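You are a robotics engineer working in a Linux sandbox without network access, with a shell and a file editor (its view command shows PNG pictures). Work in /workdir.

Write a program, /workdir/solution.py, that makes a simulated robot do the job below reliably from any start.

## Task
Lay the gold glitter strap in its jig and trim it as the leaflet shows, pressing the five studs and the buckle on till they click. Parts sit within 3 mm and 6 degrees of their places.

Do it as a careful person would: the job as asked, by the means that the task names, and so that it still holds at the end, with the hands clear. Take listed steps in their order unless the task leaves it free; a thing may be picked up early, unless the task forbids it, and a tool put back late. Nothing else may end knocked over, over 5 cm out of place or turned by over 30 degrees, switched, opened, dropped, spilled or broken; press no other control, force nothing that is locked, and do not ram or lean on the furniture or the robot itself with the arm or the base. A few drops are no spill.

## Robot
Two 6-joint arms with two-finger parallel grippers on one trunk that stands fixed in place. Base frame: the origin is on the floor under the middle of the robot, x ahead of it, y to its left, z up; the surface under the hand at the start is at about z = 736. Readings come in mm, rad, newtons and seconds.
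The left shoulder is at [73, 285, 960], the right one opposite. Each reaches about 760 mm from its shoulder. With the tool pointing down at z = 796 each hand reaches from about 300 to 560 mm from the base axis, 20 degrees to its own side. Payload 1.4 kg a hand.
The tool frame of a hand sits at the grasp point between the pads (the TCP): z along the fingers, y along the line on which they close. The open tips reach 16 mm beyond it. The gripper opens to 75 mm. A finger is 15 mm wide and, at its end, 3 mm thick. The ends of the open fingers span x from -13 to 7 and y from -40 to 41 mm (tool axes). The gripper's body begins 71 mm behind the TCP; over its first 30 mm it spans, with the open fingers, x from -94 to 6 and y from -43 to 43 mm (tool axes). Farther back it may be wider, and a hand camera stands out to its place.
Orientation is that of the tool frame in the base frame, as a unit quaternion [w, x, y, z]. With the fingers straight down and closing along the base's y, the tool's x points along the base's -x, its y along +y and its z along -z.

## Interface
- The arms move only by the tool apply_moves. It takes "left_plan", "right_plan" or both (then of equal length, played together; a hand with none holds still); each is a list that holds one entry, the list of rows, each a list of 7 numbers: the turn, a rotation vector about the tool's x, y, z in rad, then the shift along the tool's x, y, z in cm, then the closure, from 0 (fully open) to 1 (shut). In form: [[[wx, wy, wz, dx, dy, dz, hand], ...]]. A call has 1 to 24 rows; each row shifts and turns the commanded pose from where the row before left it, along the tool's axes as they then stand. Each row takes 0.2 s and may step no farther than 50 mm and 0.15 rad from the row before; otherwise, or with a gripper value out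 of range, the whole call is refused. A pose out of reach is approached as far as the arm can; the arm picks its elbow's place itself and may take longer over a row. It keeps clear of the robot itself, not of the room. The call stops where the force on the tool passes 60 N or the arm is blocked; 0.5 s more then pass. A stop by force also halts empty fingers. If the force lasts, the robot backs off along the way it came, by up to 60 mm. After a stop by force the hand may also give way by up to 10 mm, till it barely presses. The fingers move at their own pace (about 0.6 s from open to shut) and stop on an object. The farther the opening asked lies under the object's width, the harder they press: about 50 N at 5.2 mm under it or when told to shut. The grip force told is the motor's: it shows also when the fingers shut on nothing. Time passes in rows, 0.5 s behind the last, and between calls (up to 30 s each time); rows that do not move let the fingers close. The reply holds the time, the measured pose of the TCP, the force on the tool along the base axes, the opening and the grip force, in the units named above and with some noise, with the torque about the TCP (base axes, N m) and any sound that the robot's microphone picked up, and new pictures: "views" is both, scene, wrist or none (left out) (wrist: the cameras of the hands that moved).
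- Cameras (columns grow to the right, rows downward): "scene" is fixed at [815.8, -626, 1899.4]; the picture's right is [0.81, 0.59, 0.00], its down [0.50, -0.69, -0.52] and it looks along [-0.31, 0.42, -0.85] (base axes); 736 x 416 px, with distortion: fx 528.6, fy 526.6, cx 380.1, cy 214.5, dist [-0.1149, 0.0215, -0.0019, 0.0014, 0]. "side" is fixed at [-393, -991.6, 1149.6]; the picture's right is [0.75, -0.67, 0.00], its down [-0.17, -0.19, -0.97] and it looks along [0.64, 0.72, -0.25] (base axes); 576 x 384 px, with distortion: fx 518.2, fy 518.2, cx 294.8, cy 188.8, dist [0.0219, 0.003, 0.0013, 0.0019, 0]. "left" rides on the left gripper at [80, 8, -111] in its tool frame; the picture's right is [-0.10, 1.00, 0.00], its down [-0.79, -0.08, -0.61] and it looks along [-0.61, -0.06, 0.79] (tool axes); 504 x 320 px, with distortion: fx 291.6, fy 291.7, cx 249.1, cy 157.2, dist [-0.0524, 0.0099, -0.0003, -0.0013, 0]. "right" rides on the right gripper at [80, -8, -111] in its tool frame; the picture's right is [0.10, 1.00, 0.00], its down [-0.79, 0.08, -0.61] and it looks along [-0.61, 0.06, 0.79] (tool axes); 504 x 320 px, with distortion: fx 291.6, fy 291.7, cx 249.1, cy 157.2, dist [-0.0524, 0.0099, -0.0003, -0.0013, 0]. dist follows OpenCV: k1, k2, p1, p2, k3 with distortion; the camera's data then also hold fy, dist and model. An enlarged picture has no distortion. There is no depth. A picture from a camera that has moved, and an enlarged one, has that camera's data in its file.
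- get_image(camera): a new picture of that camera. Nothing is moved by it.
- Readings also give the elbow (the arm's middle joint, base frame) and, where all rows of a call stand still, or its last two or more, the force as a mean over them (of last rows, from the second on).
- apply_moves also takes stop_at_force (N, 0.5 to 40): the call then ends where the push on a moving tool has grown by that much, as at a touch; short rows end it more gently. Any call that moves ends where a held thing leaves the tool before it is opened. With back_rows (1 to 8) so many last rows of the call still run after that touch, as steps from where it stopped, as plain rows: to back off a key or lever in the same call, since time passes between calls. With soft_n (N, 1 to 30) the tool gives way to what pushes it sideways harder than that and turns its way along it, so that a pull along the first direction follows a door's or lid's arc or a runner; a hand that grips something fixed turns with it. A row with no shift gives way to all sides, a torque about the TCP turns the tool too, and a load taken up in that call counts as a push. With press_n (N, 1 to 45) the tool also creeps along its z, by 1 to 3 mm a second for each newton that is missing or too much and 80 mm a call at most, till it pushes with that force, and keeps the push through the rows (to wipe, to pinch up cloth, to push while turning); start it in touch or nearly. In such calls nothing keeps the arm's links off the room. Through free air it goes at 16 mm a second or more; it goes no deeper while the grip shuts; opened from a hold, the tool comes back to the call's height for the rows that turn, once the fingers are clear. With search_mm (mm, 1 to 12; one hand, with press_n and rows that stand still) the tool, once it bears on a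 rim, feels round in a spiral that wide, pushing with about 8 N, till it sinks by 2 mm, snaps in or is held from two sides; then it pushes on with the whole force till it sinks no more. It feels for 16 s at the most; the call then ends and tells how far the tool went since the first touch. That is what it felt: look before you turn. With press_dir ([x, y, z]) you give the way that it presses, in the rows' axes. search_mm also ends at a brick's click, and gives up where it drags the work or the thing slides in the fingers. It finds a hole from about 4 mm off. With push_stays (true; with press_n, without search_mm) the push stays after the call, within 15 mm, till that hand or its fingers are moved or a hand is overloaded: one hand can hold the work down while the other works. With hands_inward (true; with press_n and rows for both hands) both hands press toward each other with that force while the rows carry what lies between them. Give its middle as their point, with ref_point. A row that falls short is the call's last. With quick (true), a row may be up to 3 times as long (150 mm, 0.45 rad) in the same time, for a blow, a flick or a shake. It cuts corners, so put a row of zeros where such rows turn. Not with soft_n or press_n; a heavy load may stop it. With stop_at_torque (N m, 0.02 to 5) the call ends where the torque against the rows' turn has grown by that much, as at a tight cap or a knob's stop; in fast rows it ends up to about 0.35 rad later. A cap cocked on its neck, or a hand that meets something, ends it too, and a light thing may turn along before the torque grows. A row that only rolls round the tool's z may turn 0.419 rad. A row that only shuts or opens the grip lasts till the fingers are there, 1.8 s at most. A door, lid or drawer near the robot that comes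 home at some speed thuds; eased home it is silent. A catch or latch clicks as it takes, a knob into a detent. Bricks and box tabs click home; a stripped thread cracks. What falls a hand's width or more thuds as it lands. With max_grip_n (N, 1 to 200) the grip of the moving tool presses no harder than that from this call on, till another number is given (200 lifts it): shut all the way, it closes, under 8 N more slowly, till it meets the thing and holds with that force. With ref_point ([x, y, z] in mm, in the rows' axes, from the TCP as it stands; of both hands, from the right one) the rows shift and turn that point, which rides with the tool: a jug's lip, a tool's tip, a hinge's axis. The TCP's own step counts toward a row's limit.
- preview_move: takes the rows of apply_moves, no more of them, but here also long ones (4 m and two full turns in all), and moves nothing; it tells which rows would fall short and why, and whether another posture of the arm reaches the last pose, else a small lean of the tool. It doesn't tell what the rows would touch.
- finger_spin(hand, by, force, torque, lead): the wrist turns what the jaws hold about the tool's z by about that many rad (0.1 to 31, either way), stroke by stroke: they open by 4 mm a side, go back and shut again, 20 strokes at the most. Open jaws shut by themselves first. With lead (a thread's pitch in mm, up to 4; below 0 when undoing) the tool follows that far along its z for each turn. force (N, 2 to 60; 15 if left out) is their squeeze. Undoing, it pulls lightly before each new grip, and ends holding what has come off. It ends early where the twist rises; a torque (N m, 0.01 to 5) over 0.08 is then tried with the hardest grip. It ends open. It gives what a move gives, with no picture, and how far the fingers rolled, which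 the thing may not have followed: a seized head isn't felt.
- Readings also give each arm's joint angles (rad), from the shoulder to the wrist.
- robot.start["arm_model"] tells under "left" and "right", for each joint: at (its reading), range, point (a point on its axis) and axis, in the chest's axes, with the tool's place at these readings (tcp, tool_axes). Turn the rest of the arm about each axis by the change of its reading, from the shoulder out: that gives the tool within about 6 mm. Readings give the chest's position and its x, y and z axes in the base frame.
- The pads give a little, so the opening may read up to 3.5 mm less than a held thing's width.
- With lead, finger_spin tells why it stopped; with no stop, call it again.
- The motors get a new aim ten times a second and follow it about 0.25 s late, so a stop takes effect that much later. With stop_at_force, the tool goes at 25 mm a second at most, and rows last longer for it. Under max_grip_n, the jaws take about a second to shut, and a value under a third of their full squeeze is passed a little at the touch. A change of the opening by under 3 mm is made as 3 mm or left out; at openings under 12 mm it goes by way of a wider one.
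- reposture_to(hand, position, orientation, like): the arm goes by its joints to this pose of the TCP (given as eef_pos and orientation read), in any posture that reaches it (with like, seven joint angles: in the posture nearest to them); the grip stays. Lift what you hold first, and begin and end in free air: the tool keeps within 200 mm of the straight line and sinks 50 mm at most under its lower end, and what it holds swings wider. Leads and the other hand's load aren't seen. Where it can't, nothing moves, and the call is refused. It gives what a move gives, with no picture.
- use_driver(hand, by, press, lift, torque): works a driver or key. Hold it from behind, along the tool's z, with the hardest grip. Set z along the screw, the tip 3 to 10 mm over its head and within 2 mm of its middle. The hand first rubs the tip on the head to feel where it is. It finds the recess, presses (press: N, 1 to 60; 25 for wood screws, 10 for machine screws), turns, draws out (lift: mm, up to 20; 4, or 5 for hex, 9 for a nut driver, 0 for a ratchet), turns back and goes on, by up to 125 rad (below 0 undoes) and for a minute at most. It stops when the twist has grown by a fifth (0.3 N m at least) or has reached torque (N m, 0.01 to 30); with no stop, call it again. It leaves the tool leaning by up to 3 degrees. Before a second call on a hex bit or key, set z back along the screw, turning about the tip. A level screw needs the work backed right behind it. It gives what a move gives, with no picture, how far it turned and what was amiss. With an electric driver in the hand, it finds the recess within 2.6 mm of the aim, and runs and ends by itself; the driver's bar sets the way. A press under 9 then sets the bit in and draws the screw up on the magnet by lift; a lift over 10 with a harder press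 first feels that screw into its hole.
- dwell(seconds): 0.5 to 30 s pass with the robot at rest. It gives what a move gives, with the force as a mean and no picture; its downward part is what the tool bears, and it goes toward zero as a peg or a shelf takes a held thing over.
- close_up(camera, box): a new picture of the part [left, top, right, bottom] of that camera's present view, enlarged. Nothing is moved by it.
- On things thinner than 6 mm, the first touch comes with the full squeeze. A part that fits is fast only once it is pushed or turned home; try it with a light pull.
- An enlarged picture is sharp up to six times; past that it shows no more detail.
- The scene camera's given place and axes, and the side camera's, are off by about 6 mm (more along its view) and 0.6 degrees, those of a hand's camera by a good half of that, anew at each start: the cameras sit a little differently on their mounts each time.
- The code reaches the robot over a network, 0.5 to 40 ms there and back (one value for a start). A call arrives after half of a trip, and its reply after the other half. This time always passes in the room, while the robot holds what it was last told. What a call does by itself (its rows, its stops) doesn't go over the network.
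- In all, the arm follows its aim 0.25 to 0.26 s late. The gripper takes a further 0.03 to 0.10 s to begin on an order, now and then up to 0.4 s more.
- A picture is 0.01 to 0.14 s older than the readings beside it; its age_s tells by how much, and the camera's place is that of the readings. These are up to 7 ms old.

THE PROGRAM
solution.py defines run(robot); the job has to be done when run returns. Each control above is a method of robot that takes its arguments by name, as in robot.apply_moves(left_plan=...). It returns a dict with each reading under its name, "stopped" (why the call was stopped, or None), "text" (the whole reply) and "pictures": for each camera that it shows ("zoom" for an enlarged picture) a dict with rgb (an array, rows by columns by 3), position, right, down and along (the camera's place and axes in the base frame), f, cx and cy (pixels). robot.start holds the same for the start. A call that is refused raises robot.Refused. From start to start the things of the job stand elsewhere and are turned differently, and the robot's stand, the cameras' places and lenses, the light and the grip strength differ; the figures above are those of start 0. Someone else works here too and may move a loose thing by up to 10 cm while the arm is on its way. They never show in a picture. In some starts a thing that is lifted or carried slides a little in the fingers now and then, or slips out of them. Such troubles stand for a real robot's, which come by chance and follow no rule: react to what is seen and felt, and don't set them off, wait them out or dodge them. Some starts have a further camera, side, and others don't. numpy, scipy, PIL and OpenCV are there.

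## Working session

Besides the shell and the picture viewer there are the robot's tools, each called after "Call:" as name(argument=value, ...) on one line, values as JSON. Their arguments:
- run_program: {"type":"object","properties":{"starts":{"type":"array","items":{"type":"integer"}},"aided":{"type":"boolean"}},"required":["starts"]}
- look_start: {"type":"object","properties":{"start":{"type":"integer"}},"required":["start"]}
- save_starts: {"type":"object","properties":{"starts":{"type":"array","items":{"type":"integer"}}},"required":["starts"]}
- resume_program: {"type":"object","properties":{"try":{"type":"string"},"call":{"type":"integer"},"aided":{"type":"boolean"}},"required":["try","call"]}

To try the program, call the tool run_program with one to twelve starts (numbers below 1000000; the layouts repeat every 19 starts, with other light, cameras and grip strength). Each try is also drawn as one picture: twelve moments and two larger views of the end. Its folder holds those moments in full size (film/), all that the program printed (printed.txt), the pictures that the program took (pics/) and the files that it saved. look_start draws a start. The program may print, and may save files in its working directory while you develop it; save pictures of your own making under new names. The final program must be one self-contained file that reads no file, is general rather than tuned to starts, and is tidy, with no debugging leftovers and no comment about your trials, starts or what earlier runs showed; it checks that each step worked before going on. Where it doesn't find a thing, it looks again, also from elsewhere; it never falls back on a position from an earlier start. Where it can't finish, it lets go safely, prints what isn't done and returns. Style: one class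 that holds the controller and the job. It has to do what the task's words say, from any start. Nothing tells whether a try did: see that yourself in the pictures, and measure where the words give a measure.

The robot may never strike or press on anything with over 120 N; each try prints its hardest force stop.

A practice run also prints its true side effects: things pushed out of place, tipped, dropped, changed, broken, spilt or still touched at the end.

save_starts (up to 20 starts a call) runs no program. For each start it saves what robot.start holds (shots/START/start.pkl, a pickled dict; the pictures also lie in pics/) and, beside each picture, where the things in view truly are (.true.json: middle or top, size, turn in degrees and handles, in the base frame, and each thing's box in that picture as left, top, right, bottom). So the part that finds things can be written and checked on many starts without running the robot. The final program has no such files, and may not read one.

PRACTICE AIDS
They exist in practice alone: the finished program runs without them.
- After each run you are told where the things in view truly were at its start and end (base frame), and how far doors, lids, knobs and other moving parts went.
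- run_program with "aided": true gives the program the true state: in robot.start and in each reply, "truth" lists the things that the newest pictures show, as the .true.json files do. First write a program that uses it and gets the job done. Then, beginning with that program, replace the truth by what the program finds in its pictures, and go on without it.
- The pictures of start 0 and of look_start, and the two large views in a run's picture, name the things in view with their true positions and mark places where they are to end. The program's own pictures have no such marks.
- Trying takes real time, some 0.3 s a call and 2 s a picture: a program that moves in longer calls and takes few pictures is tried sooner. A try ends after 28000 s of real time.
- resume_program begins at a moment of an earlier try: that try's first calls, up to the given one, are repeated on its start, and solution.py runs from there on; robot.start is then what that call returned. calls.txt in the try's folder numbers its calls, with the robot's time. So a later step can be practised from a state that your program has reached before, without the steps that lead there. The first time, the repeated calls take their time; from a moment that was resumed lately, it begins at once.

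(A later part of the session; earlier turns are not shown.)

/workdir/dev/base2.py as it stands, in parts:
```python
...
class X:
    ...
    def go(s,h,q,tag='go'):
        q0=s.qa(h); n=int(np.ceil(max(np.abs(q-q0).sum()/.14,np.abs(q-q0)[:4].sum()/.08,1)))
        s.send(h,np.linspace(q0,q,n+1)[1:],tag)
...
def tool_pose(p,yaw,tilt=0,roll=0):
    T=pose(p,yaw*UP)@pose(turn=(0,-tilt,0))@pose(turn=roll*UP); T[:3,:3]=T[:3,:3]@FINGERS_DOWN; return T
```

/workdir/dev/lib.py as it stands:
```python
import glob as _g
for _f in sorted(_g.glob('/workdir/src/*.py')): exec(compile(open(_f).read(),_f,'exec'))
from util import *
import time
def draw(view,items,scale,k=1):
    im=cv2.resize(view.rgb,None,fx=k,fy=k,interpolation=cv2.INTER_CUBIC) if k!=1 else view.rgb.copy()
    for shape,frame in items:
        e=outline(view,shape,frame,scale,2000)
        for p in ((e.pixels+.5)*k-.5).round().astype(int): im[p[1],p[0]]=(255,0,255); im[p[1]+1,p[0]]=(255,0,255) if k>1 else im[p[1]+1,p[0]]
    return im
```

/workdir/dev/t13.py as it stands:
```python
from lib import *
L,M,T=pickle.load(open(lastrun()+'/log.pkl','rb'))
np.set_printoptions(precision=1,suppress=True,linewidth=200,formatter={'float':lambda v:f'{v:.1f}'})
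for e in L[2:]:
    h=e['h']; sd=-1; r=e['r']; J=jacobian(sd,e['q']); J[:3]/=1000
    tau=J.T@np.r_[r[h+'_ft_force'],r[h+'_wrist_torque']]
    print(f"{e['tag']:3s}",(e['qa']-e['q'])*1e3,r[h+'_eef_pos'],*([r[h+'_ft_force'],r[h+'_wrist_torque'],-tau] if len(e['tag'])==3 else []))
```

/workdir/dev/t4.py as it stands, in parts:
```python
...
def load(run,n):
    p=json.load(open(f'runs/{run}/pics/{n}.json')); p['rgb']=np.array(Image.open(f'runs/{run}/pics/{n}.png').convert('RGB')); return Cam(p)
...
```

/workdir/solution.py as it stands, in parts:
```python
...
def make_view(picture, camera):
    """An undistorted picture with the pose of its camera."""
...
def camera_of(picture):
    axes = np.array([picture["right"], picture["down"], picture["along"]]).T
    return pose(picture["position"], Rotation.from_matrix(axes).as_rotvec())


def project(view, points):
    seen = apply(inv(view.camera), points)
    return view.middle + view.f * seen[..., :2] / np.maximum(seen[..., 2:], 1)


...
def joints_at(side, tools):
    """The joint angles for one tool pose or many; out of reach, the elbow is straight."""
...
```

```bash
cd /workdir && python3 dev/t13.py
```

```text
go  [4.6 12.2 1.7 -3.8 -4.0 -0.5] [421.6, -301.0, 804.6]
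0   [4.6 12.3 0.9 -3.3 -4.0 -0.5] [421.5, -301.0, 804.5]
0   [4.6 12.3 0.9 -3.3 -4.0 -0.5] [421.5, -301.0, 804.5]
0   [4.6 12.3 0.9 -3.3 -4.0 -0.5] [421.5, -301.0, 804.5]
0   [4.6 12.3 0.9 -3.3 -4.0 -0.5] [421.5, -301.0, 804.5]
0   [4.6 12.3 0.9 -3.3 -4.0 -0.5] [421.5, -301.0, 804.5]
0   [4.6 12.3 0.9 -3.3 -4.0 -0.5] [421.5, -301.0, 804.5]
0+  [6.1 12.3 0.9 -3.3 -4.0 -0.5] [421.5, -301.0, 804.5]
0+  [5.1 11.3 2.7 -4.0 -4.0 -0.1] [421.8, -300.1, 804.5]
0+  [6.6 11.3 2.7 -4.0 -4.0 -0.1] [421.8, -300.1, 804.5]
0+  [6.2 12.0 1.5 -3.5 -4.0 -0.1] [421.6, -299.4, 804.5]
0+  [7.4 9.0 2.4 -5.3 -4.0 -1.9] [421.0, -299.4, 803.7]
0+  [7.5 9.3 1.0 -4.2 -4.0 -0.4] [420.8, -298.8, 803.5]
0+  [7.8 8.3 1.2 -3.5 -4.0 -1.2] [420.9, -298.4, 803.2]
0+  [6.6 5.8 2.5 -4.3 -4.0 -0.6] [420.8, -297.4, 802.6]
0+  [1.8 7.6 2.5 -4.1 0.0 -0.3] [421.1, -295.8, 803.2]
0+  [3.3 7.1 2.9 -4.0 0.0 -0.3] [421.2, -295.8, 803.1]
0+  [3.6 6.0 3.9 -3.9 0.0 0.9] [421.4, -295.3, 802.9]
0+  [5.1 6.5 3.4 -4.0 0.0 0.9] [421.3, -295.3, 803.0]
0-  [3.6 6.5 3.4 -4.0 0.0 0.9] [421.3, -295.3, 803.0]
0-  [2.3 6.2 4.0 -4.2 0.0 0.7] [421.4, -295.4, 803.0]
0-  [1.3 6.6 3.4 -3.9 0.0 0.2] [421.3, -295.6, 803.0]
0-  [0.6 6.6 3.4 -3.9 0.0 -0.6] [421.3, -295.9, 803.0]
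0-  [-0.9 6.6 3.4 -3.9 0.0 -0.6] [421.3, -295.9, 803.0]
0-  [-2.4 6.6 3.4 -3.9 0.0 -0.6] [421.3, -295.9, 803.0]
0-  [-0.0 6.8 3.4 -4.2 0.0 -0.5] [421.3, -297.3, 803.1]
0-  [-2.0 6.1 -1.8 3.7 0.0 0.0] [421.2, -297.1, 801.6]
0-  [-3.5 4.9 -1.0 2.1 0.0 0.0] [420.9, -297.1, 801.4]
0-  [-4.3 5.1 -1.8 2.7 0.0 -0.7] [420.8, -297.4, 801.3]
0-  [-3.4 5.0 -0.1 -7.0 -0.0 -1.1] [419.1, -298.3, 802.0]
0-  [-4.9 5.8 -1.0 -4.8 0.0 -1.1] [419.4, -298.3, 802.0]
0-  [-2.5 4.8 1.0 -1.8 -0.0 -1.0] [420.7, -299.7, 801.9]
0-  [-4.0 5.1 0.5 -1.6 -0.0 -1.0] [420.6, -299.7, 801.9]
2+  [-4.0 4.1 1.8 -0.8 -0.0 -1.0] [420.0, -299.7, 801.2]
2+  [-4.2 5.5 -4.6 7.1 0.0 -0.8] [418.7, -299.6, 799.7]
2+  [-4.0 5.5 -1.4 -1.1 -0.0 1.0] [416.8, -299.6, 800.1]
2+  [-4.2 5.5 -3.9 4.4 -0.0 -0.8] [416.1, -299.6, 798.9]
2+  [-4.2 4.8 -5.6 5.8 -0.0 -0.8] [414.6, -299.6, 797.8]
2+  [-4.2 2.8 -0.3 -8.5 -0.0 -0.8] [411.7, -299.6, 798.2]
2+  [-4.2 6.0 -2.0 -3.0 -0.0 -0.8] [411.8, -299.6, 798.2]
2+  [-4.0 3.3 4.2 -1.6 0.0 -1.0] [412.9, -299.7, 797.8]
2+  [-3.7 3.1 1.6 2.3 0.0 -1.3] [411.7, -299.8, 796.6]
2+  [-2.7 5.1 -2.6 -0.5 0.0 -0.3] [408.7, -300.1, 796.2]
2+  [-3.3 3.7 1.0 -1.7 -0.0 0.3] [408.4, -299.9, 795.9]
2+  [-3.0 3.7 -6.3 2.6 0.0 0.0] [405.6, -300.0, 794.0]
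2-  [-3.0 2.6 -7.9 0.3 0.0 0.0] [405.4, -300.0, 794.0]
2-  [-3.0 3.8 -10.6 2.8 0.0 0.0] [406.3, -300.0, 794.3]
2-  [-3.5 5.3 -5.5 -0.8 -0.0 0.5] [408.7, -299.8, 796.3]
2-  [-3.8 4.7 -4.1 -2.5 -0.0 0.8] [409.8, -299.7, 796.9]
2-  [-3.5 4.4 -3.4 -6.0 -0.0 0.5] [410.3, -299.8, 797.6]
2-  [-2.7 3.2 -5.4 6.1 0.0 -0.3] [413.4, -300.1, 796.8]
2-  [-3.0 3.6 -8.9 6.4 0.0 -0.0] [413.3, -300.0, 796.8]
2-  [-3.7 4.5 -6.6 2.1 -0.0 0.7] [414.4, -299.7, 798.2]
2-  [-2.8 4.9 -1.8 -0.1 0.0 -0.2] [416.8, -300.1, 799.8]
2-  [-3.7 5.7 -5.2 -2.5 -0.0 0.7] [416.2, -299.7, 800.1]
2-  [-3.7 3.0 2.4 -4.4 -0.0 0.7] [419.2, -299.7, 801.1]
2-  [-3.5 1.7 0.8 -6.5 -0.0 0.5] [419.0, -299.8, 801.0]
2-  [-4.9 1.3 5.2 -7.5 0.0 -0.1] [421.4, -299.3, 802.2]
2-  [-4.0 -0.3 9.4 -11.1 0.0 1.0] [422.9, -299.6, 803.1]
go  [-1.2 2.0 9.3 -1.4 0.0 1.2] [423.4, -299.5, 802.4]
770 [0.2 0.2 8.9 -1.2 -0.0 -0.2] [423.2, -300.1, 771.6] [-0.2, 0.4, 0.9] [-0.02, 0.01, -0.04] [-0.1 0.3 0.1 -0.1 -0.0 0.1]
765 [-0.7 5.3 10.6 -5.9 0.0 0.7] [423.7, -299.7, 768.8] [0.9, 0.3, 1.2] [0.01, 0.04, 0.02] [-0.1 0.5 0.5 0.1 -0.1 -0.0]
760 [0.5 4.6 11.2 -7.8 -0.0 -0.5] [423.4, -300.2, 763.7] [-0.1, 0.4, 0.0] [-0.01, -0.02, -0.01] [-0.1 0.0 -0.0 -0.0 -0.1 0.0]
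755 [-0.5 7.9 8.5 -6.3 0.0 0.5] [423.4, -299.8, 759.3] [-0.5, 0.7, 1.6] [-0.02, 0.03, -0.02] [-0.2 0.4 0.0 -0.2 -0.1 0.1]
750 [0.0 5.9 11.4 -9.3 0.0 0.0] [423.5, -300.0, 754.2] [0.0, 0.2, 1.9] [0.01, 0.04, 0.0] [-0.1 0.6 0.3 -0.1 -0.0 0.0]
745 [0.2 12.5 11.8 -14.3 -0.0 -0.2] [423.9, -300.1, 751.7] [0.7, -0.2, 2.6] [0.07, 0.0, 0.0] [0.1 1.0 0.7 0.1 -0.0 -0.0]
740 [-1.1 23.3 14.6 -27.9 2.0 1.1] [424.1, -299.9, 751.4] [1.2, -0.2, 4.1] [0.03, 0.01, -0.02] [0.1 1.7 1.1 0.1 0.0 0.0]
735 [-0.3 34.2 16.2 -40.4 2.0 0.3] [424.2, -300.2, 750.9] [-2.2, 0.4, 6.4] [-0.04, -0.06, -0.02] [-0.1 1.8 0.2 -0.7 -0.0 0.0]
730 [-0.6 46.0 17.1 -53.1 2.0 0.6] [424.2, -300.1, 750.6] [-3.1, -0.2, 9.3] [-0.03, -0.08, 0.02] [0.1 2.6 0.3 -1.1 0.1 -0.0]
725 [-0.3 55.9 20.2 -68.1 2.0 0.3] [424.2, -300.2, 750.1] [-3.8, -0.3, 13.0] [-0.03, -0.07, 0.0] [0.1 3.7 0.6 -1.4 0.1 -0.0]
720 [-0.3 66.3 23.0 -83.3 2.0 0.3] [424.2, -300.2, 749.7] [-4.1, 0.1, 15.3] [-0.03, -0.09, 0.02] [-0.1 4.5 0.9 -1.5 0.0 -0.0]
715 [-0.6 75.3 28.9 -102.2 2.0 0.6] [424.3, -300.1, 749.5] [-4.5, 0.5, 18.6] [0.0, -0.13, 0.0] [-0.2 5.6 1.2 -1.8 -0.1 0.0]
710 [-1.3 86.0 31.0 -116.9 2.0 1.3] [424.3, -299.8, 749.1] [-3.5, 0.9, 21.6] [-0.04, -0.07, 0.0] [-0.3 6.8 2.0 -1.7 -0.1 0.0]
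705 [-0.3 92.9 39.4 -138.3 2.0 0.3] [424.5, -300.2, 748.7] [-3.5, 0.4, 22.8] [0.01, -0.15, -0.02] [-0.1 7.3 2.3 -1.7 -0.1 0.0]
700 [-1.5 103.8 41.4 -153.2 2.0 -0.5] [424.6, -299.8, 748.4] [-3.8, 0.3, 25.6] [-0.07, -0.14, -0.01] [-0.1 8.2 2.6 -1.9 0.0 0.0]
690 [-1.1 125.1 45.8 -185.0 2.0 1.1] [424.6, -299.9, 747.8] [-2.9, 0.6, 30.0] [-0.02, -0.14, 0.02] [-0.2 9.9 3.6 -2.0 -0.1 0.0]
680 [-0.6 134.6 56.3 -222.9 2.0 0.6] [423.2, -300.1, 744.4] [-4.4, 0.1, 33.3] [-0.06, -0.18, 0.03] [-0.1 10.7 3.4 -2.6 0.1 -0.0]
670 [-0.6 157.9 53.7 -247.5 2.0 0.6] [423.0, -300.1, 743.2] [-3.5, 1.3, 36.5] [-0.05, -0.21, 0.04] [-0.5 12.0 4.2 -2.5 -0.2 0.0]
660 [-1.5 176.9 57.9 -282.8 2.0 -0.4] [422.3, -299.8, 742.2] [-4.4, 1.4, 40.7] [-0.1, -0.21, 0.04] [-0.5 13.2 4.3 -3.1 -0.1 0.0]
650 [-1.8 195.7 60.5 -318.2 2.0 -0.2] [421.1, -299.7, 741.0] [-4.8, 0.8, 45.8] [-0.04, -0.27, 0.03] [-0.3 14.8 4.8 -3.6 -0.1 0.0]
go  [-2.3 -17.3 -2.6 -0.1 2.0 0.3] [416.2, -299.5, 793.7]
```

```bash
cd /workdir
df -h /workdir | tail -1; du -sh runs/*; ls runs/007_start6 runs/007_start6/pics | head -20; head -8 runs/007_start6/calls.txt; cat runs/007_start6/pics/$(ls runs/007_start6/pics | grep zoom.json | head -1); python3 -c "
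import pickle,numpy as np
L,M,T=pickle.load(open('runs/007_start6/log.pkl','rb'))
p=[e for e in L if e.get('pics')][0]['pics'][0][1]
print({k:v for k,v in p.items() if k!='rgb'},p['rgb'].shape)
d=pickle.load(open('shots/3/start.pkl','rb'))
for n,p in d['pictures'].items(): print(n,{k:v for k,v in p.items() if k!='rgb'},p['rgb'].shape)
print(d['arm_model']['left'])
"
```

```text
/dev/vda        252G  1.9G   80G   3% /
12M	runs/002_start3
35M	runs/004_start6
27M	runs/005_start6
30M	runs/006_start1
29M	runs/006_start12
29M	runs/006_start14
30M	runs/006_start6
31M	runs/006_start9
45M	runs/007_start12
48M	runs/007_start4
47M	runs/007_start6
5.4M	runs/008_start6
5.9M	runs/009_start6
6.0M	runs/010_start6
runs/007_start6:
calls.txt
film
film.png
log.pkl
pics
printed.txt
solution.py

runs/007_start6/pics:
000_left.json
000_left.png
000_right.json
000_right.png
000_scene.json
000_scene.png
000_side.json
000_side.png
008_zoom.json
008_zoom.png
1 5.3 s apply_moves
2 6.7 s apply_moves
3 11.0 s apply_moves
4 16.4 s apply_moves
5 16.4 s close_up
6 16.4 s close_up
7 21.8 s apply_moves
8 23.3 s apply_moves
{"position": [255.1, 256.9, 1014.3], "right": [0.3387, 0.9409, -0.0013], "down": [0.7407, -0.2657, 0.6171], "along": [0.5803, -0.21, -0.787], "f": 1728.7, "cx": 705.9, "cy": 307.1, "age_s": 0.033}{'position': array([ 255.1,  256.9, 1014.3]), 'right': array([ 0.3387,  0.9409, -0.0013]), 'down': array([ 0.7407, -0.2657,  0.6171]), 'along': array([ 0.5803, -0.21  , -0.787 ]), 'f': 1728.7, 'cx': 705.9, 'cy': 307.1, 'age_s': 0.033} (319, 504, 3)
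scene {'position': array([ 210.4, -162. , 1803.2]), 'right': array([ 0.0075, -1.    ,  0.    ]), 'down': array([-0.9659, -0.0072, -0.2589]), 'along': array([ 0.2589,  0.0019, -0.9659]), 'f': 528.6, 'cx': 380.1, 'cy': 214.5, 'fy': 526.6, 'dist': array([-0.1149,  0.0215, -0.0019,  0.0014,  0.    ]), 'model': 'radial', 'age_s': 0.128} (416, 736, 3)
right {'position': array([ 105.3, -533.4, 1116.8]), 'right': array([-0.0908,  0.9959, -0.0091]), 'down': array([0.7897, 0.0775, 0.6087]), 'along': array([ 0.6068,  0.0481, -0.7934]), 'f': 291.6, 'cx': 249.1, 'cy': 157.2, 'fy': 291.7, 'dist': array([-0.0524,  0.0099, -0.0003, -0.0013,  0.    ]), 'model': 'radial', 'age_s': 0.118} (320, 504, 3)
left {'position': array([ 191.1,   -4.3, 1079.9]), 'right': array([ 0.1028,  0.9947, -0.0051]), 'down': array([ 0.786 , -0.0781,  0.6131]), 'along': array([ 0.6095, -0.0671, -0.79  ]), 'f': 291.6, 'cx': 249.1, 'cy': 157.2, 'fy': 291.7, 'dist': array([-0.0524,  0.0099, -0.0003, -0.0013,  0.    ]), 'model': 'radial', 'age_s': 0.103} (320, 504, 3)
side {'position': array([-107.4, -870.7, 1098.7]), 'right': array([ 0.7547, -0.6561,  0.    ]), 'down': array([-0.1663, -0.1913, -0.9673]), 'along': array([ 0.6347,  0.73  , -0.2535]), 'f': 518.2, 'cx': 294.8, 'cy': 188.8, 'fy': 518.2, 'dist': array([0.0219, 0.003 , 0.0013, 0.0019, 0.    ]), 'model': 'radial', 'age_s': 0.123} (384, 576, 3)
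{'at': [0.88471, 0.52238, 0.0, 1.20794, 1.40621, 1.56696, 0.87965], 'range': [[-2.58309, 3.01942], [-1.53589, 2.05949], [0.0, 0.0], [0.03491, 3.05433], [-1.53589, 1.53589], [0.03491, 3.10669], [-2.05949, 2.05949]], 'point': [[60.0, 300.0, -40.9], [72.7, 284.5, 0.0], [72.7, 284.5, 0.0], [156.1, 182.6, 228.8], [315.4, -11.9, 249.1], [340.7, -42.8, 175.3], [315.7, -12.4, 139.8]], 'axis': [[0.0, 0.0, -1.0], [0.7737, 0.6336, 0.0], [0.0, 0.0, 0.0], [0.7737, 0.6336, 0.0], [0.7737, 0.6336, 0.0], [0.6336, -0.7737, 0.0052], [-0.0003, 0.0064, 1.0]], 'slides': [False, False, False, False, False, False, False], 'tcp': [271.7, -13.0, 8.8], 'tool_axes': [[-1.0, 0.0051, -0.0003], [0.0051, 1.0, -0.0064], [0.0003, -0.0064, -1.0]]}
```

```bash
cd /workdir && cat > dev/e6.py <<'E'
def run(robot):
    x=X(robot)
    for h,sd in x.side.items(): x.go(h,joints_at(sd,tool_pose([200,540*sd,980],sd*1.0)))
    P=[robot.close_up(camera='scene',box=[0,0,736,416])['pictures']['zoom']]
    v=make_view(P[0],camera_of(P[0]))
    g=np.array(list(product(np.arange(190,760,20),np.arange(-560,560,20),[740])),float); px=project(v,g)
    for i in range(3):
        for j in range(3):
            b=[i*240,j*136,i*240+256,j*136+144]
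            if ((px>b[:2])&(px<b[2:])).all(1).any(): P.append(robot.close_up(camera='scene',box=b)['pictures']['zoom'])
    pickle.dump((P,x.last.get('truth') or robot.start['truth']),open('log.pkl','wb'))
E
cat src/*.py dev/base2.py dev/e6.py > solution.py
```

```text
(no output)
```

Call:
run_program(starts=[0,1,2,3,4,5,6,7,8,9], aided=true)

```text
start 0: the program ran to its end; ended at 13 s after 12 calls; force stops 0; side effects: none; picture: runs/011_start0/film.png
truly, at the start (base frame, mm): glitter strap middle [456.0, 164.0, 766.0], turned -51.0 degrees; large petal ring middle [585.0, -230.0, 740.0], turned -120.0 degrees; small petal ring middle [369.0, -210.0, 740.0], turned -180.0 degrees; yellow bead stud middle [402.0, -350.0, 742.0], turned 142.0 degrees; teal jewel stud middle [313.0, -299.0, 742.0], turned 145.0 degrees; teal jewel stud middle [369.0, -416.0, 742.0], turned 88.0 degrees; red jewel stud middle [472.0, -377.0, 742.0], turned -174.0 degrees; red jewel stud middle [583.0, -356.0, 742.0], turned 6.0 degrees; trim buckle middle [418.0, -104.0, 740.0], turned -54.0 degrees
truly, at the end (base frame, mm): glitter strap middle [456.0, 164.0, 766.0], turned -51.0 degrees; large petal ring middle [585.0, -230.0, 740.0], turned -120.0 degrees; small petal ring middle [369.0, -210.0, 740.0], turned -180.0 degrees; yellow bead stud middle [402.0, -350.0, 742.0], turned 142.0 degrees; teal jewel stud middle [313.0, -299.0, 742.0], turned 145.0 degrees; teal jewel stud middle [369.0, -416.0, 742.0], turned 88.0 degrees; red jewel stud middle [472.0, -377.0, 742.0], turned -174.0 degrees; red jewel stud middle [583.0, -356.0, 742.0], turned 6.0 degrees; trim buckle middle [418.0, -104.0, 740.0], turned -54.0 degrees

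start 1: the program ran to its end; ended at 10 s after 11 calls; force stops 0; side effects: none; picture: runs/011_start1/film.png
truly, at the start (base frame, mm): glitter strap middle [439.0, 233.0, 768.0], turned 64.0 degrees; large petal ring middle [599.0, 191.0, 752.0], turned 150.0 degrees; small petal ring middle [546.0, 14.0, 752.0], turned 59.0 degrees; yellow bead stud middle [397.0, 51.0, 755.0], turned 139.0 degrees; teal jewel stud middle [307.0, -104.0, 755.0], turned 139.0 degrees; teal jewel stud middle [601.0, -16.0, 755.0], turned 151.0 degrees; red jewel stud middle [426.0, -132.0, 755.0], turned 47.0 degrees; red jewel stud middle [626.0, 90.0, 755.0], turned 167.0 degrees; trim buckle middle [399.0, -58.0, 752.0], turned 13.0 degrees
truly, at the end (base frame, mm): glitter strap middle [439.0, 233.0, 768.0], turned 64.0 degrees; large petal ring middle [599.0, 191.0, 752.0], turned 150.0 degrees; small petal ring middle [546.0, 14.0, 752.0], turned 59.0 degrees; yellow bead stud middle [397.0, 51.0, 755.0], turned 139.0 degrees; teal jewel stud middle [307.0, -104.0, 755.0], turned 139.0 degrees; teal jewel stud middle [601.0, -16.0, 755.0], turned 151.0 degrees; red jewel stud middle [426.0, -132.0, 755.0], turned 47.0 degrees; red jewel stud middle [626.0, 90.0, 755.0], turned 167.0 degrees; trim buckle middle [399.0, -58.0, 752.0], turned 13.0 degrees

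start 2: the program ran to its end; ended at 9 s after 12 calls; force stops 0; side effects: none; picture: runs/011_start2/film.png
truly, at the start (base frame, mm): glitter strap middle [412.0, 291.0, 768.0], turned 168.0 degrees; large petal ring middle [398.0, 100.0, 750.0], turned -150.0 degrees; small petal ring middle [469.0, -270.0, 750.0], turned -167.0 degrees; yellow bead stud middle [659.0, -161.0, 753.0], turned 168.0 degrees; teal jewel stud middle [329.0, 37.0, 753.0], turned -37.0 degrees; teal jewel stud middle [566.0, -164.0, 753.0], turned 95.0 degrees; red jewel stud middle [367.0, -110.0, 753.0], turned 21.0 degrees; red jewel stud middle [318.0, -25.0, 753.0], turned 158.0 degrees; trim buckle middle [480.0, -144.0, 750.0], turned -70.0 degrees; strap leaflet middle [710.0, 194.0, 873.0], turned -92.0 degrees
truly, at the end (base frame, mm): glitter strap middle [412.0, 291.0, 768.0], turned 168.0 degrees; large petal ring middle [398.0, 100.0, 750.0], turned -150.0 degrees; small petal ring middle [469.0, -270.0, 750.0], turned -167.0 degrees; yellow bead stud middle [659.0, -161.0, 753.0], turned 168.0 degrees; teal jewel stud middle [329.0, 37.0, 753.0], turned -37.0 degrees; teal jewel stud middle [566.0, -164.0, 753.0], turned 95.0 degrees; red jewel stud middle [367.0, -110.0, 753.0], turned 21.0 degrees; red jewel stud middle [318.0, -25.0, 753.0], turned 158.0 degrees; trim buckle middle [480.0, -144.0, 750.0], turned -70.0 degrees

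start 3: the program ran to its end; ended at 11 s after 13 calls; force stops 0; side effects: none; picture: runs/011_start3/film.png
truly, at the start (base frame, mm): glitter strap middle [460.0, 139.0, 769.0], turned 65.0 degrees; large petal ring middle [389.0, -112.0, 748.0], turned -125.0 degrees; small petal ring middle [561.0, -252.0, 748.0], turned -132.0 degrees; yellow bead stud middle [331.0, -64.0, 751.0], turned -168.0 degrees; teal jewel stud middle [543.0, -143.0, 751.0], turned -68.0 degrees; teal jewel stud middle [369.0, -471.0, 751.0], turned -167.0 degrees; red jewel stud middle [514.0, -482.0, 751.0], turned -16.0 degrees; red jewel stud middle [486.0, -444.0, 751.0], turned 34.0 degrees; trim buckle middle [536.0, -368.0, 748.0], turned -62.0 degrees
truly, at the end (base frame, mm): glitter strap middle [460.0, 139.0, 769.0], turned 65.0 degrees; large petal ring middle [389.0, -112.0, 748.0], turned -125.0 degrees; small petal ring middle [561.0, -252.0, 748.0], turned -132.0 degrees; yellow bead stud middle [331.0, -64.0, 751.0], turned -168.0 degrees; teal jewel stud middle [543.0, -143.0, 751.0], turned -68.0 degrees; teal jewel stud middle [369.0, -471.0, 751.0], turned -167.0 degrees; red jewel stud middle [514.0, -482.0, 751.0], turned -16.0 degrees; red jewel stud middle [486.0, -444.0, 751.0], turned 34.0 degrees; trim buckle middle [536.0, -368.0, 748.0], turned -62.0 degrees

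start 4: the program ran to its end; ended at 11 s after 12 calls; force stops 0; side effects: none; picture: runs/011_start4/film.png
truly, at the start (base frame, mm): glitter strap middle [438.0, 354.0, 756.0], turned -145.0 degrees; large petal ring middle [304.0, -239.0, 746.0], turned 162.0 degrees; small petal ring middle [327.0, -178.0, 746.0], turned -168.0 degrees; yellow bead stud middle [516.0, -98.0, 748.0], turned 180.0 degrees; teal jewel stud middle [449.0, -235.0, 748.0], turned 131.0 degrees; teal jewel stud middle [281.0, -87.0, 748.0], turned 23.0 degrees; red jewel stud middle [390.0, -223.0, 748.0], turned 31.0 degrees; red jewel stud middle [606.0, -328.0, 748.0], turned -168.0 degrees; trim buckle middle [512.0, -283.0, 746.0], turned -164.0 degrees; strap leaflet middle [680.0, -28.0, 873.0], turned -104.0 degrees
truly, at the end (base frame, mm): glitter strap middle [438.0, 354.0, 756.0], turned -145.0 degrees; large petal ring middle [304.0, -239.0, 746.0], turned 162.0 degrees; small petal ring middle [327.0, -178.0, 746.0], turned -168.0 degrees; yellow bead stud middle [516.0, -98.0, 748.0], turned 180.0 degrees; teal jewel stud middle [449.0, -235.0, 748.0], turned 131.0 degrees; teal jewel stud middle [281.0, -87.0, 748.0], turned 23.0 degrees; red jewel stud middle [390.0, -223.0, 748.0], turned 31.0 degrees; red jewel stud middle [606.0, -328.0, 748.0], turned -168.0 degrees; trim buckle middle [512.0, -283.0, 746.0], turned -164.0 degrees

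start 5: the program ran to its end; ended at 11 s after 12 calls; force stops 0; side effects: none; picture: runs/011_start5/film.png
truly, at the start (base frame, mm): glitter strap middle [349.0, -102.0, 760.0], turned 82.0 degrees; large petal ring middle [399.0, -233.0, 746.0], turned 62.0 degrees; small petal ring middle [424.0, -78.0, 746.0], turned -60.0 degrees; yellow bead stud middle [372.0, -156.0, 748.0], turned 131.0 degrees; teal jewel stud middle [383.0, -121.0, 748.0], turned 57.0 degrees; teal jewel stud middle [479.0, -230.0, 748.0], turned -142.0 degrees; red jewel stud middle [524.0, -460.0, 748.0], turned -58.0 degrees; red jewel stud middle [555.0, -227.0, 748.0], turned -122.0 degrees; trim buckle middle [398.0, -16.0, 746.0], turned -14.0 degrees
truly, at the end (base frame, mm): glitter strap middle [349.0, -102.0, 760.0], turned 82.0 degrees; large petal ring middle [399.0, -233.0, 746.0], turned 62.0 degrees; small petal ring middle [424.0, -78.0, 746.0], turned -60.0 degrees; yellow bead stud middle [372.0, -156.0, 748.0], turned 131.0 degrees; teal jewel stud middle [383.0, -121.0, 748.0], turned 57.0 degrees; teal jewel stud middle [479.0, -230.0, 748.0], turned -142.0 degrees; red jewel stud middle [524.0, -460.0, 748.0], turned -58.0 degrees; red jewel stud middle [555.0, -227.0, 748.0], turned -122.0 degrees; trim buckle middle [398.0, -16.0, 746.0], turned -14.0 degrees

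start 6: the program ran to its end; ended at 12 s after 12 calls; force stops 0; side effects: none; picture: runs/011_start6/film.png
truly, at the start (base frame, mm): glitter strap middle [568.0, 204.0, 753.0], turned 71.0 degrees; large petal ring middle [581.0, -10.0, 741.0], turned -144.0 degrees; small petal ring middle [349.0, -292.0, 741.0], turned -11.0 degrees; yellow bead stud middle [482.0, -359.0, 743.0], turned -4.0 degrees; teal jewel stud middle [540.0, -129.0, 743.0], turned -122.0 degrees; teal jewel stud middle [353.0, 25.0, 743.0], turned -81.0 degrees; red jewel stud middle [313.0, -367.0, 743.0], turned -27.0 degrees; red jewel stud middle [550.0, -258.0, 743.0], turned -102.0 degrees; trim buckle middle [556.0, -199.0, 741.0], turned -165.0 degrees; strap leaflet middle [708.0, -194.0, 869.0], turned -101.0 degrees
truly, at the end (base frame, mm): glitter strap middle [568.0, 204.0, 753.0], turned 71.0 degrees; large petal ring middle [581.0, -10.0, 741.0], turned -144.0 degrees; small petal ring middle [349.0, -292.0, 741.0], turned -11.0 degrees; yellow bead stud middle [482.0, -359.0, 743.0], turned -4.0 degrees; teal jewel stud middle [540.0, -129.0, 743.0], turned -122.0 degrees; teal jewel stud middle [353.0, 25.0, 743.0], turned -81.0 degrees; red jewel stud middle [313.0, -367.0, 743.0], turned -27.0 degrees; red jewel stud middle [550.0, -258.0, 743.0], turned -102.0 degrees; trim buckle middle [556.0, -199.0, 741.0], turned -165.0 degrees

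start 7: the program ran to its end; ended at 12 s after 12 calls; force stops 0; side effects: none; picture: runs/011_start7/film.png
truly, at the start (base frame, mm): glitter strap middle [452.0, 229.0, 752.0], turned -15.0 degrees; large petal ring middle [538.0, -11.0, 743.0], turned 109.0 degrees; small petal ring middle [322.0, -171.0, 743.0], turned -24.0 degrees; yellow bead stud middle [293.0, -107.0, 745.0], turned 155.0 degrees; teal jewel stud middle [365.0, -33.0, 745.0], turned 67.0 degrees; teal jewel stud middle [398.0, 59.0, 745.0], turned -58.0 degrees; red jewel stud middle [317.0, -308.0, 745.0], turned 34.0 degrees; red jewel stud middle [303.0, 49.0, 745.0], turned -58.0 degrees; trim buckle middle [399.0, -259.0, 743.0], turned -11.0 degrees
truly, at the end (base frame, mm): glitter strap middle [452.0, 229.0, 752.0], turned -15.0 degrees; large petal ring middle [538.0, -11.0, 743.0], turned 109.0 degrees; small petal ring middle [322.0, -171.0, 743.0], turned -24.0 degrees; yellow bead stud middle [293.0, -107.0, 745.0], turned 155.0 degrees; teal jewel stud middle [365.0, -33.0, 745.0], turned 67.0 degrees; teal jewel stud middle [398.0, 59.0, 745.0], turned -58.0 degrees; red jewel stud middle [317.0, -308.0, 745.0], turned 34.0 degrees; red jewel stud middle [303.0, 49.0, 745.0], turned -58.0 degrees; trim buckle middle [399.0, -259.0, 743.0], turned -11.0 degrees

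start 8: the program ran to its end; ended at 11 s after 10 calls; force stops 0; side effects: none; picture: runs/011_start8/film.png
truly, at the start (base frame, mm): glitter strap middle [390.0, 173.0, 768.0], turned -60.0 degrees; large petal ring middle [229.0, -218.0, 752.0], turned -103.0 degrees; small petal ring middle [233.0, -139.0, 752.0], turned 78.0 degrees; yellow bead stud middle [250.0, -51.0, 754.0], turned -96.0 degrees; teal jewel stud middle [257.0, -354.0, 754.0], turned 145.0 degrees; teal jewel stud middle [410.0, -139.0, 754.0], turned -151.0 degrees; red jewel stud middle [284.0, -223.0, 754.0], turned -122.0 degrees; red jewel stud middle [427.0, -97.0, 754.0], turned 15.0 degrees; trim buckle middle [341.0, -239.0, 752.0], turned -79.0 degrees; strap leaflet middle [614.0, -28.0, 887.0], turned -99.0 degrees
truly, at the end (base frame, mm): glitter strap middle [390.0, 173.0, 768.0], turned -60.0 degrees; large petal ring middle [229.0, -218.0, 752.0], turned -103.0 degrees; small petal ring middle [233.0, -139.0, 752.0], turned 78.0 degrees; yellow bead stud middle [250.0, -51.0, 754.0], turned -96.0 degrees; teal jewel stud middle [257.0, -354.0, 754.0], turned 145.0 degrees; teal jewel stud middle [410.0, -139.0, 754.0], turned -151.0 degrees; red jewel stud middle [284.0, -223.0, 754.0], turned -122.0 degrees; red jewel stud middle [427.0, -97.0, 754.0], turned 15.0 degrees; trim buckle middle [341.0, -239.0, 752.0], turned -79.0 degrees

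start 9: the program ran to its end; ended at 10 s after 11 calls; force stops 0; side effects: none; picture: runs/011_start9/film.png
truly, at the start (base frame, mm): glitter strap middle [356.0, 206.0, 757.0], turned 91.0 degrees; large petal ring middle [397.0, -76.0, 744.0], turned 38.0 degrees; small petal ring middle [495.0, -156.0, 744.0], turned 29.0 degrees; yellow bead stud middle [289.0, 159.0, 746.0], turned -141.0 degrees; teal jewel stud middle [323.0, -181.0, 746.0], turned -60.0 degrees; teal jewel stud middle [499.0, 303.0, 746.0], turned 113.0 degrees; red jewel stud middle [551.0, -71.0, 746.0], turned 142.0 degrees; red jewel stud middle [486.0, -105.0, 746.0], turned -174.0 degrees; trim buckle middle [390.0, 86.0, 744.0], turned 70.0 degrees; strap leaflet middle [664.0, 272.0, 878.0], turned -79.0 degrees
truly, at the end (base frame, mm): glitter strap middle [356.0, 206.0, 757.0], turned 91.0 degrees; large petal ring middle [397.0, -76.0, 744.0], turned 38.0 degrees; small petal ring middle [495.0, -156.0, 744.0], turned 29.0 degrees; yellow bead stud middle [289.0, 159.0, 746.0], turned -141.0 degrees; teal jewel stud middle [323.0, -181.0, 746.0], turned -60.0 degrees; teal jewel stud middle [499.0, 303.0, 746.0], turned 113.0 degrees; red jewel stud middle [551.0, -71.0, 746.0], turned 142.0 degrees; red jewel stud middle [486.0, -105.0, 746.0], turned -174.0 degrees; trim buckle middle [390.0, 86.0, 744.0], turned 70.0 degrees
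```

Call:
run_program(starts=[10,11,12,13,14,15,16,17,18], aided=true)

```text
start 10: the program ran to its end; ended at 11 s after 11 calls; force stops 0; side effects: none; picture: runs/012_start10/film.png
truly, at the start (base frame, mm): glitter strap middle [322.0, 225.0, 768.0], turned -142.0 degrees; large petal ring middle [278.0, -56.0, 747.0], turned 115.0 degrees; small petal ring middle [251.0, -165.0, 747.0], turned -94.0 degrees; yellow bead stud middle [370.0, -302.0, 749.0], turned 40.0 degrees; teal jewel stud middle [460.0, -111.0, 749.0], turned 155.0 degrees; teal jewel stud middle [559.0, -287.0, 749.0], turned -100.0 degrees; red jewel stud middle [362.0, -209.0, 749.0], turned 143.0 degrees; red jewel stud middle [444.0, -157.0, 749.0], turned 158.0 degrees; trim buckle middle [277.0, 182.0, 747.0], turned -44.0 degrees; strap leaflet middle [616.0, 57.0, 882.0], turned -92.0 degrees
truly, at the end (base frame, mm): glitter strap middle [322.0, 225.0, 768.0], turned -142.0 degrees; large petal ring middle [278.0, -56.0, 747.0], turned 115.0 degrees; small petal ring middle [251.0, -165.0, 747.0], turned -94.0 degrees; yellow bead stud middle [370.0, -302.0, 749.0], turned 40.0 degrees; teal jewel stud middle [460.0, -111.0, 749.0], turned 155.0 degrees; teal jewel stud middle [559.0, -287.0, 749.0], turned -100.0 degrees; red jewel stud middle [362.0, -209.0, 749.0], turned 143.0 degrees; red jewel stud middle [444.0, -157.0, 749.0], turned 158.0 degrees; trim buckle middle [277.0, 182.0, 747.0], turned -44.0 degrees

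start 11: the program ran to its end; ended at 10 s after 11 calls; force stops 0; side effects: none; picture: runs/012_start11/film.png
truly, at the start (base frame, mm): glitter strap middle [270.0, 237.0, 770.0], turned 136.0 degrees; large petal ring middle [455.0, 119.0, 748.0], turned -151.0 degrees; small petal ring middle [307.0, -295.0, 748.0], turned 176.0 degrees; yellow bead stud middle [438.0, -170.0, 750.0], turned 165.0 degrees; teal jewel stud middle [327.0, 21.0, 750.0], turned 133.0 degrees; teal jewel stud middle [507.0, -55.0, 750.0], turned -87.0 degrees; red jewel stud middle [282.0, -75.0, 750.0], turned 148.0 degrees; red jewel stud middle [340.0, -165.0, 750.0], turned -134.0 degrees; trim buckle middle [456.0, -57.0, 748.0], turned 144.0 degrees; strap leaflet middle [652.0, -49.0, 886.0], turned -88.0 degrees
truly, at the end (base frame, mm): glitter strap middle [270.0, 237.0, 770.0], turned 136.0 degrees; large petal ring middle [455.0, 119.0, 748.0], turned -151.0 degrees; small petal ring middle [307.0, -295.0, 748.0], turned 176.0 degrees; yellow bead stud middle [438.0, -170.0, 750.0], turned 165.0 degrees; teal jewel stud middle [327.0, 21.0, 750.0], turned 133.0 degrees; teal jewel stud middle [507.0, -55.0, 750.0], turned -87.0 degrees; red jewel stud middle [282.0, -75.0, 750.0], turned 148.0 degrees; red jewel stud middle [340.0, -165.0, 750.0], turned -134.0 degrees; trim buckle middle [456.0, -57.0, 748.0], turned 144.0 degrees

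start 12: the program ran to its end; ended at 11 s after 12 calls; force stops 0; side effects: none; picture: runs/012_start12/film.png
truly, at the start (base frame, mm): glitter strap middle [423.0, -14.0, 744.0], turned -67.0 degrees; large petal ring middle [577.0, 30.0, 734.0], turned -129.0 degrees; small petal ring middle [554.0, -155.0, 734.0], turned 150.0 degrees; yellow bead stud middle [594.0, -62.0, 737.0], turned -154.0 degrees; teal jewel stud middle [332.0, -14.0, 737.0], turned -127.0 degrees; teal jewel stud middle [337.0, -61.0, 737.0], turned 126.0 degrees; red jewel stud middle [434.0, 124.0, 737.0], turned 138.0 degrees; red jewel stud middle [449.0, 4.0, 737.0], turned -43.0 degrees; trim buckle middle [552.0, 175.0, 734.0], turned 83.0 degrees
truly, at the end (base frame, mm): glitter strap middle [423.0, -14.0, 744.0], turned -67.0 degrees; large petal ring middle [577.0, 30.0, 734.0], turned -129.0 degrees; small petal ring middle [554.0, -155.0, 734.0], turned 150.0 degrees; yellow bead stud middle [594.0, -62.0, 737.0], turned -154.0 degrees; teal jewel stud middle [332.0, -14.0, 737.0], turned -127.0 degrees; teal jewel stud middle [337.0, -61.0, 737.0], turned 126.0 degrees; red jewel stud middle [434.0, 124.0, 737.0], turned 138.0 degrees; red jewel stud middle [449.0, 4.0, 737.0], turned -43.0 degrees; trim buckle middle [552.0, 175.0, 734.0], turned 83.0 degrees

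start 13: the program ran to its end; ended at 11 s after 11 calls; force stops 0; side effects: none; picture: runs/012_start13/film.png
truly, at the start (base frame, mm): glitter strap middle [443.0, 235.0, 771.0], turned -175.0 degrees; large petal ring middle [341.0, -155.0, 747.0], turned 98.0 degrees; small petal ring middle [337.0, -286.0, 747.0], turned 90.0 degrees; yellow bead stud middle [316.0, -13.0, 749.0], turned 118.0 degrees; teal jewel stud middle [385.0, -331.0, 749.0], turned 16.0 degrees; teal jewel stud middle [453.0, -139.0, 749.0], turned 102.0 degrees; red jewel stud middle [451.0, -37.0, 749.0], turned 99.0 degrees; red jewel stud middle [515.0, -414.0, 749.0], turned -123.0 degrees; trim buckle middle [350.0, -222.0, 747.0], turned 5.0 degrees; strap leaflet middle [640.0, -57.0, 873.0], turned -94.0 degrees
truly, at the end (base frame, mm): glitter strap middle [443.0, 235.0, 771.0], turned -175.0 degrees; large petal ring middle [341.0, -155.0, 747.0], turned 98.0 degrees; small petal ring middle [337.0, -286.0, 747.0], turned 90.0 degrees; yellow bead stud middle [316.0, -13.0, 749.0], turned 118.0 degrees; teal jewel stud middle [385.0, -331.0, 749.0], turned 16.0 degrees; teal jewel stud middle [453.0, -139.0, 749.0], turned 102.0 degrees; red jewel stud middle [451.0, -37.0, 749.0], turned 99.0 degrees; red jewel stud middle [515.0, -414.0, 749.0], turned -123.0 degrees; trim buckle middle [350.0, -222.0, 747.0], turned 5.0 degrees

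start 14: the program ran to its end; ended at 10 s after 9 calls; force stops 0; side effects: none; picture: runs/012_start14/film.png
truly, at the start (base frame, mm): glitter strap middle [501.0, 341.0, 743.0], turned 29.0 degrees; large petal ring middle [356.0, -321.0, 734.0], turned -18.0 degrees; small petal ring middle [361.0, -237.0, 734.0], turned -68.0 degrees; yellow bead stud middle [554.0, -97.0, 736.0], turned -49.0 degrees; teal jewel stud middle [589.0, -99.0, 736.0], turned 113.0 degrees; teal jewel stud middle [468.0, -211.0, 736.0], turned 132.0 degrees; red jewel stud middle [404.0, 150.0, 736.0], turned -162.0 degrees; red jewel stud middle [587.0, -194.0, 736.0], turned -104.0 degrees; trim buckle middle [342.0, -159.0, 734.0], turned 124.0 degrees
truly, at the end (base frame, mm): glitter strap middle [501.0, 341.0, 743.0], turned 29.0 degrees; large petal ring middle [356.0, -321.0, 734.0], turned -18.0 degrees; small petal ring middle [361.0, -237.0, 734.0], turned -68.0 degrees; yellow bead stud middle [554.0, -97.0, 736.0], turned -49.0 degrees; teal jewel stud middle [589.0, -99.0, 736.0], turned 113.0 degrees; teal jewel stud middle [468.0, -211.0, 736.0], turned 132.0 degrees; red jewel stud middle [404.0, 150.0, 736.0], turned -162.0 degrees; red jewel stud middle [587.0, -194.0, 736.0], turned -104.0 degrees; trim buckle middle [342.0, -159.0, 734.0], turned 124.0 degrees

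start 15: the program ran to its end; ended at 8 s after 9 calls; force stops 0; side effects: none; picture: runs/012_start15/film.png
truly, at the start (base frame, mm): glitter strap middle [311.0, 81.0, 760.0], turned -41.0 degrees; large petal ring middle [545.0, -160.0, 740.0], turned -138.0 degrees; small petal ring middle [382.0, -157.0, 740.0], turned 126.0 degrees; yellow bead stud middle [315.0, 57.0, 743.0], turned -47.0 degrees; teal jewel stud middle [480.0, -125.0, 743.0], turned -148.0 degrees; teal jewel stud middle [475.0, -207.0, 743.0], turned 4.0 degrees; red jewel stud middle [570.0, -63.0, 743.0], turned 126.0 degrees; red jewel stud middle [454.0, -252.0, 743.0], turned 16.0 degrees; trim buckle middle [479.0, 124.0, 740.0], turned -147.0 degrees; strap leaflet middle [561.0, 283.0, 860.0], turned -54.0 degrees
truly, at the end (base frame, mm): glitter strap middle [311.0, 81.0, 760.0], turned -41.0 degrees; large petal ring middle [545.0, -160.0, 740.0], turned -138.0 degrees; small petal ring middle [382.0, -157.0, 740.0], turned 126.0 degrees; yellow bead stud middle [315.0, 57.0, 743.0], turned -47.0 degrees; teal jewel stud middle [480.0, -125.0, 743.0], turned -148.0 degrees; teal jewel stud middle [475.0, -207.0, 743.0], turned 4.0 degrees; red jewel stud middle [570.0, -63.0, 743.0], turned 126.0 degrees; red jewel stud middle [454.0, -252.0, 743.0], turned 16.0 degrees; trim buckle middle [479.0, 124.0, 740.0], turned -147.0 degrees

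start 16: the program ran to its end; ended at 11 s after 13 calls; force stops 0; side effects: none; picture: runs/012_start16/film.png
truly, at the start (base frame, mm): glitter strap middle [543.0, 146.0, 767.0], turned 99.0 degrees; large petal ring middle [475.0, -358.0, 742.0], turned -74.0 degrees; small petal ring middle [286.0, -412.0, 742.0], turned -136.0 degrees; yellow bead stud middle [332.0, -39.0, 744.0], turned 19.0 degrees; teal jewel stud middle [390.0, -104.0, 744.0], turned -36.0 degrees; teal jewel stud middle [424.0, -173.0, 744.0], turned 132.0 degrees; red jewel stud middle [551.0, -418.0, 744.0], turned -20.0 degrees; red jewel stud middle [587.0, -334.0, 744.0], turned -15.0 degrees; trim buckle middle [333.0, -272.0, 742.0], turned -171.0 degrees; strap leaflet middle [700.0, -50.0, 868.0], turned -91.0 degrees
truly, at the end (base frame, mm): glitter strap middle [543.0, 146.0, 767.0], turned 99.0 degrees; large petal ring middle [475.0, -358.0, 742.0], turned -74.0 degrees; small petal ring middle [286.0, -412.0, 742.0], turned -136.0 degrees; yellow bead stud middle [332.0, -39.0, 744.0], turned 19.0 degrees; teal jewel stud middle [390.0, -104.0, 744.0], turned -36.0 degrees; teal jewel stud middle [424.0, -173.0, 744.0], turned 132.0 degrees; red jewel stud middle [551.0, -418.0, 744.0], turned -20.0 degrees; red jewel stud middle [587.0, -334.0, 744.0], turned -15.0 degrees; trim buckle middle [333.0, -272.0, 742.0], turned -171.0 degrees

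start 17: the program ran to its end; ended at 7 s after 9 calls; force stops 0; side effects: none; picture: runs/012_start17/film.png
truly, at the start (base frame, mm): glitter strap middle [461.0, 294.0, 762.0], turned -172.0 degrees; large petal ring middle [494.0, -121.0, 740.0], turned -167.0 degrees; small petal ring middle [548.0, 139.0, 740.0], turned -7.0 degrees; yellow bead stud middle [641.0, -123.0, 743.0], turned 166.0 degrees; teal jewel stud middle [369.0, 51.0, 743.0], turned -159.0 degrees; teal jewel stud middle [494.0, -236.0, 743.0], turned -157.0 degrees; red jewel stud middle [543.0, 8.0, 743.0], turned 48.0 degrees; red jewel stud middle [396.0, -180.0, 743.0], turned -119.0 degrees; trim buckle middle [612.0, -76.0, 740.0], turned -103.0 degrees; strap leaflet middle [726.0, 191.0, 879.0], turned -88.0 degrees
truly, at the end (base frame, mm): glitter strap middle [461.0, 294.0, 762.0], turned -172.0 degrees; large petal ring middle [494.0, -121.0, 740.0], turned -167.0 degrees; small petal ring middle [548.0, 139.0, 740.0], turned -7.0 degrees; yellow bead stud middle [641.0, -123.0, 743.0], turned 166.0 degrees; teal jewel stud middle [369.0, 51.0, 743.0], turned -159.0 degrees; teal jewel stud middle [494.0, -236.0, 743.0], turned -157.0 degrees; red jewel stud middle [543.0, 8.0, 743.0], turned 48.0 degrees; red jewel stud middle [396.0, -180.0, 743.0], turned -119.0 degrees; trim buckle middle [612.0, -76.0, 740.0], turned -103.0 degrees

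start 18: the program ran to its end; ended at 8 s after 9 calls; force stops 0; side effects: none; picture: runs/012_start18/film.png
truly, at the start (base frame, mm): glitter strap middle [292.0, 285.0, 747.0], turned -49.0 degrees; large petal ring middle [479.0, -38.0, 734.0], turned -147.0 degrees; small petal ring middle [495.0, -215.0, 734.0], turned -95.0 degrees; yellow bead stud middle [382.0, -105.0, 737.0], turned 54.0 degrees; teal jewel stud middle [345.0, -9.0, 737.0], turned -26.0 degrees; teal jewel stud middle [308.0, -280.0, 737.0], turned -106.0 degrees; red jewel stud middle [266.0, -15.0, 737.0], turned 22.0 degrees; red jewel stud middle [282.0, -53.0, 737.0], turned -170.0 degrees; trim buckle middle [251.0, 108.0, 734.0], turned -136.0 degrees; strap leaflet middle [601.0, 132.0, 870.0], turned -78.0 degrees
truly, at the end (base frame, mm): glitter strap middle [292.0, 285.0, 747.0], turned -49.0 degrees; large petal ring middle [479.0, -38.0, 734.0], turned -147.0 degrees; small petal ring middle [495.0, -215.0, 734.0], turned -95.0 degrees; yellow bead stud middle [382.0, -105.0, 737.0], turned 54.0 degrees; teal jewel stud middle [345.0, -9.0, 737.0], turned -26.0 degrees; teal jewel stud middle [308.0, -280.0, 737.0], turned -106.0 degrees; red jewel stud middle [266.0, -15.0, 737.0], turned 22.0 degrees; red jewel stud middle [282.0, -53.0, 737.0], turned -170.0 degrees; trim buckle middle [251.0, 108.0, 734.0], turned -136.0 degrees
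```

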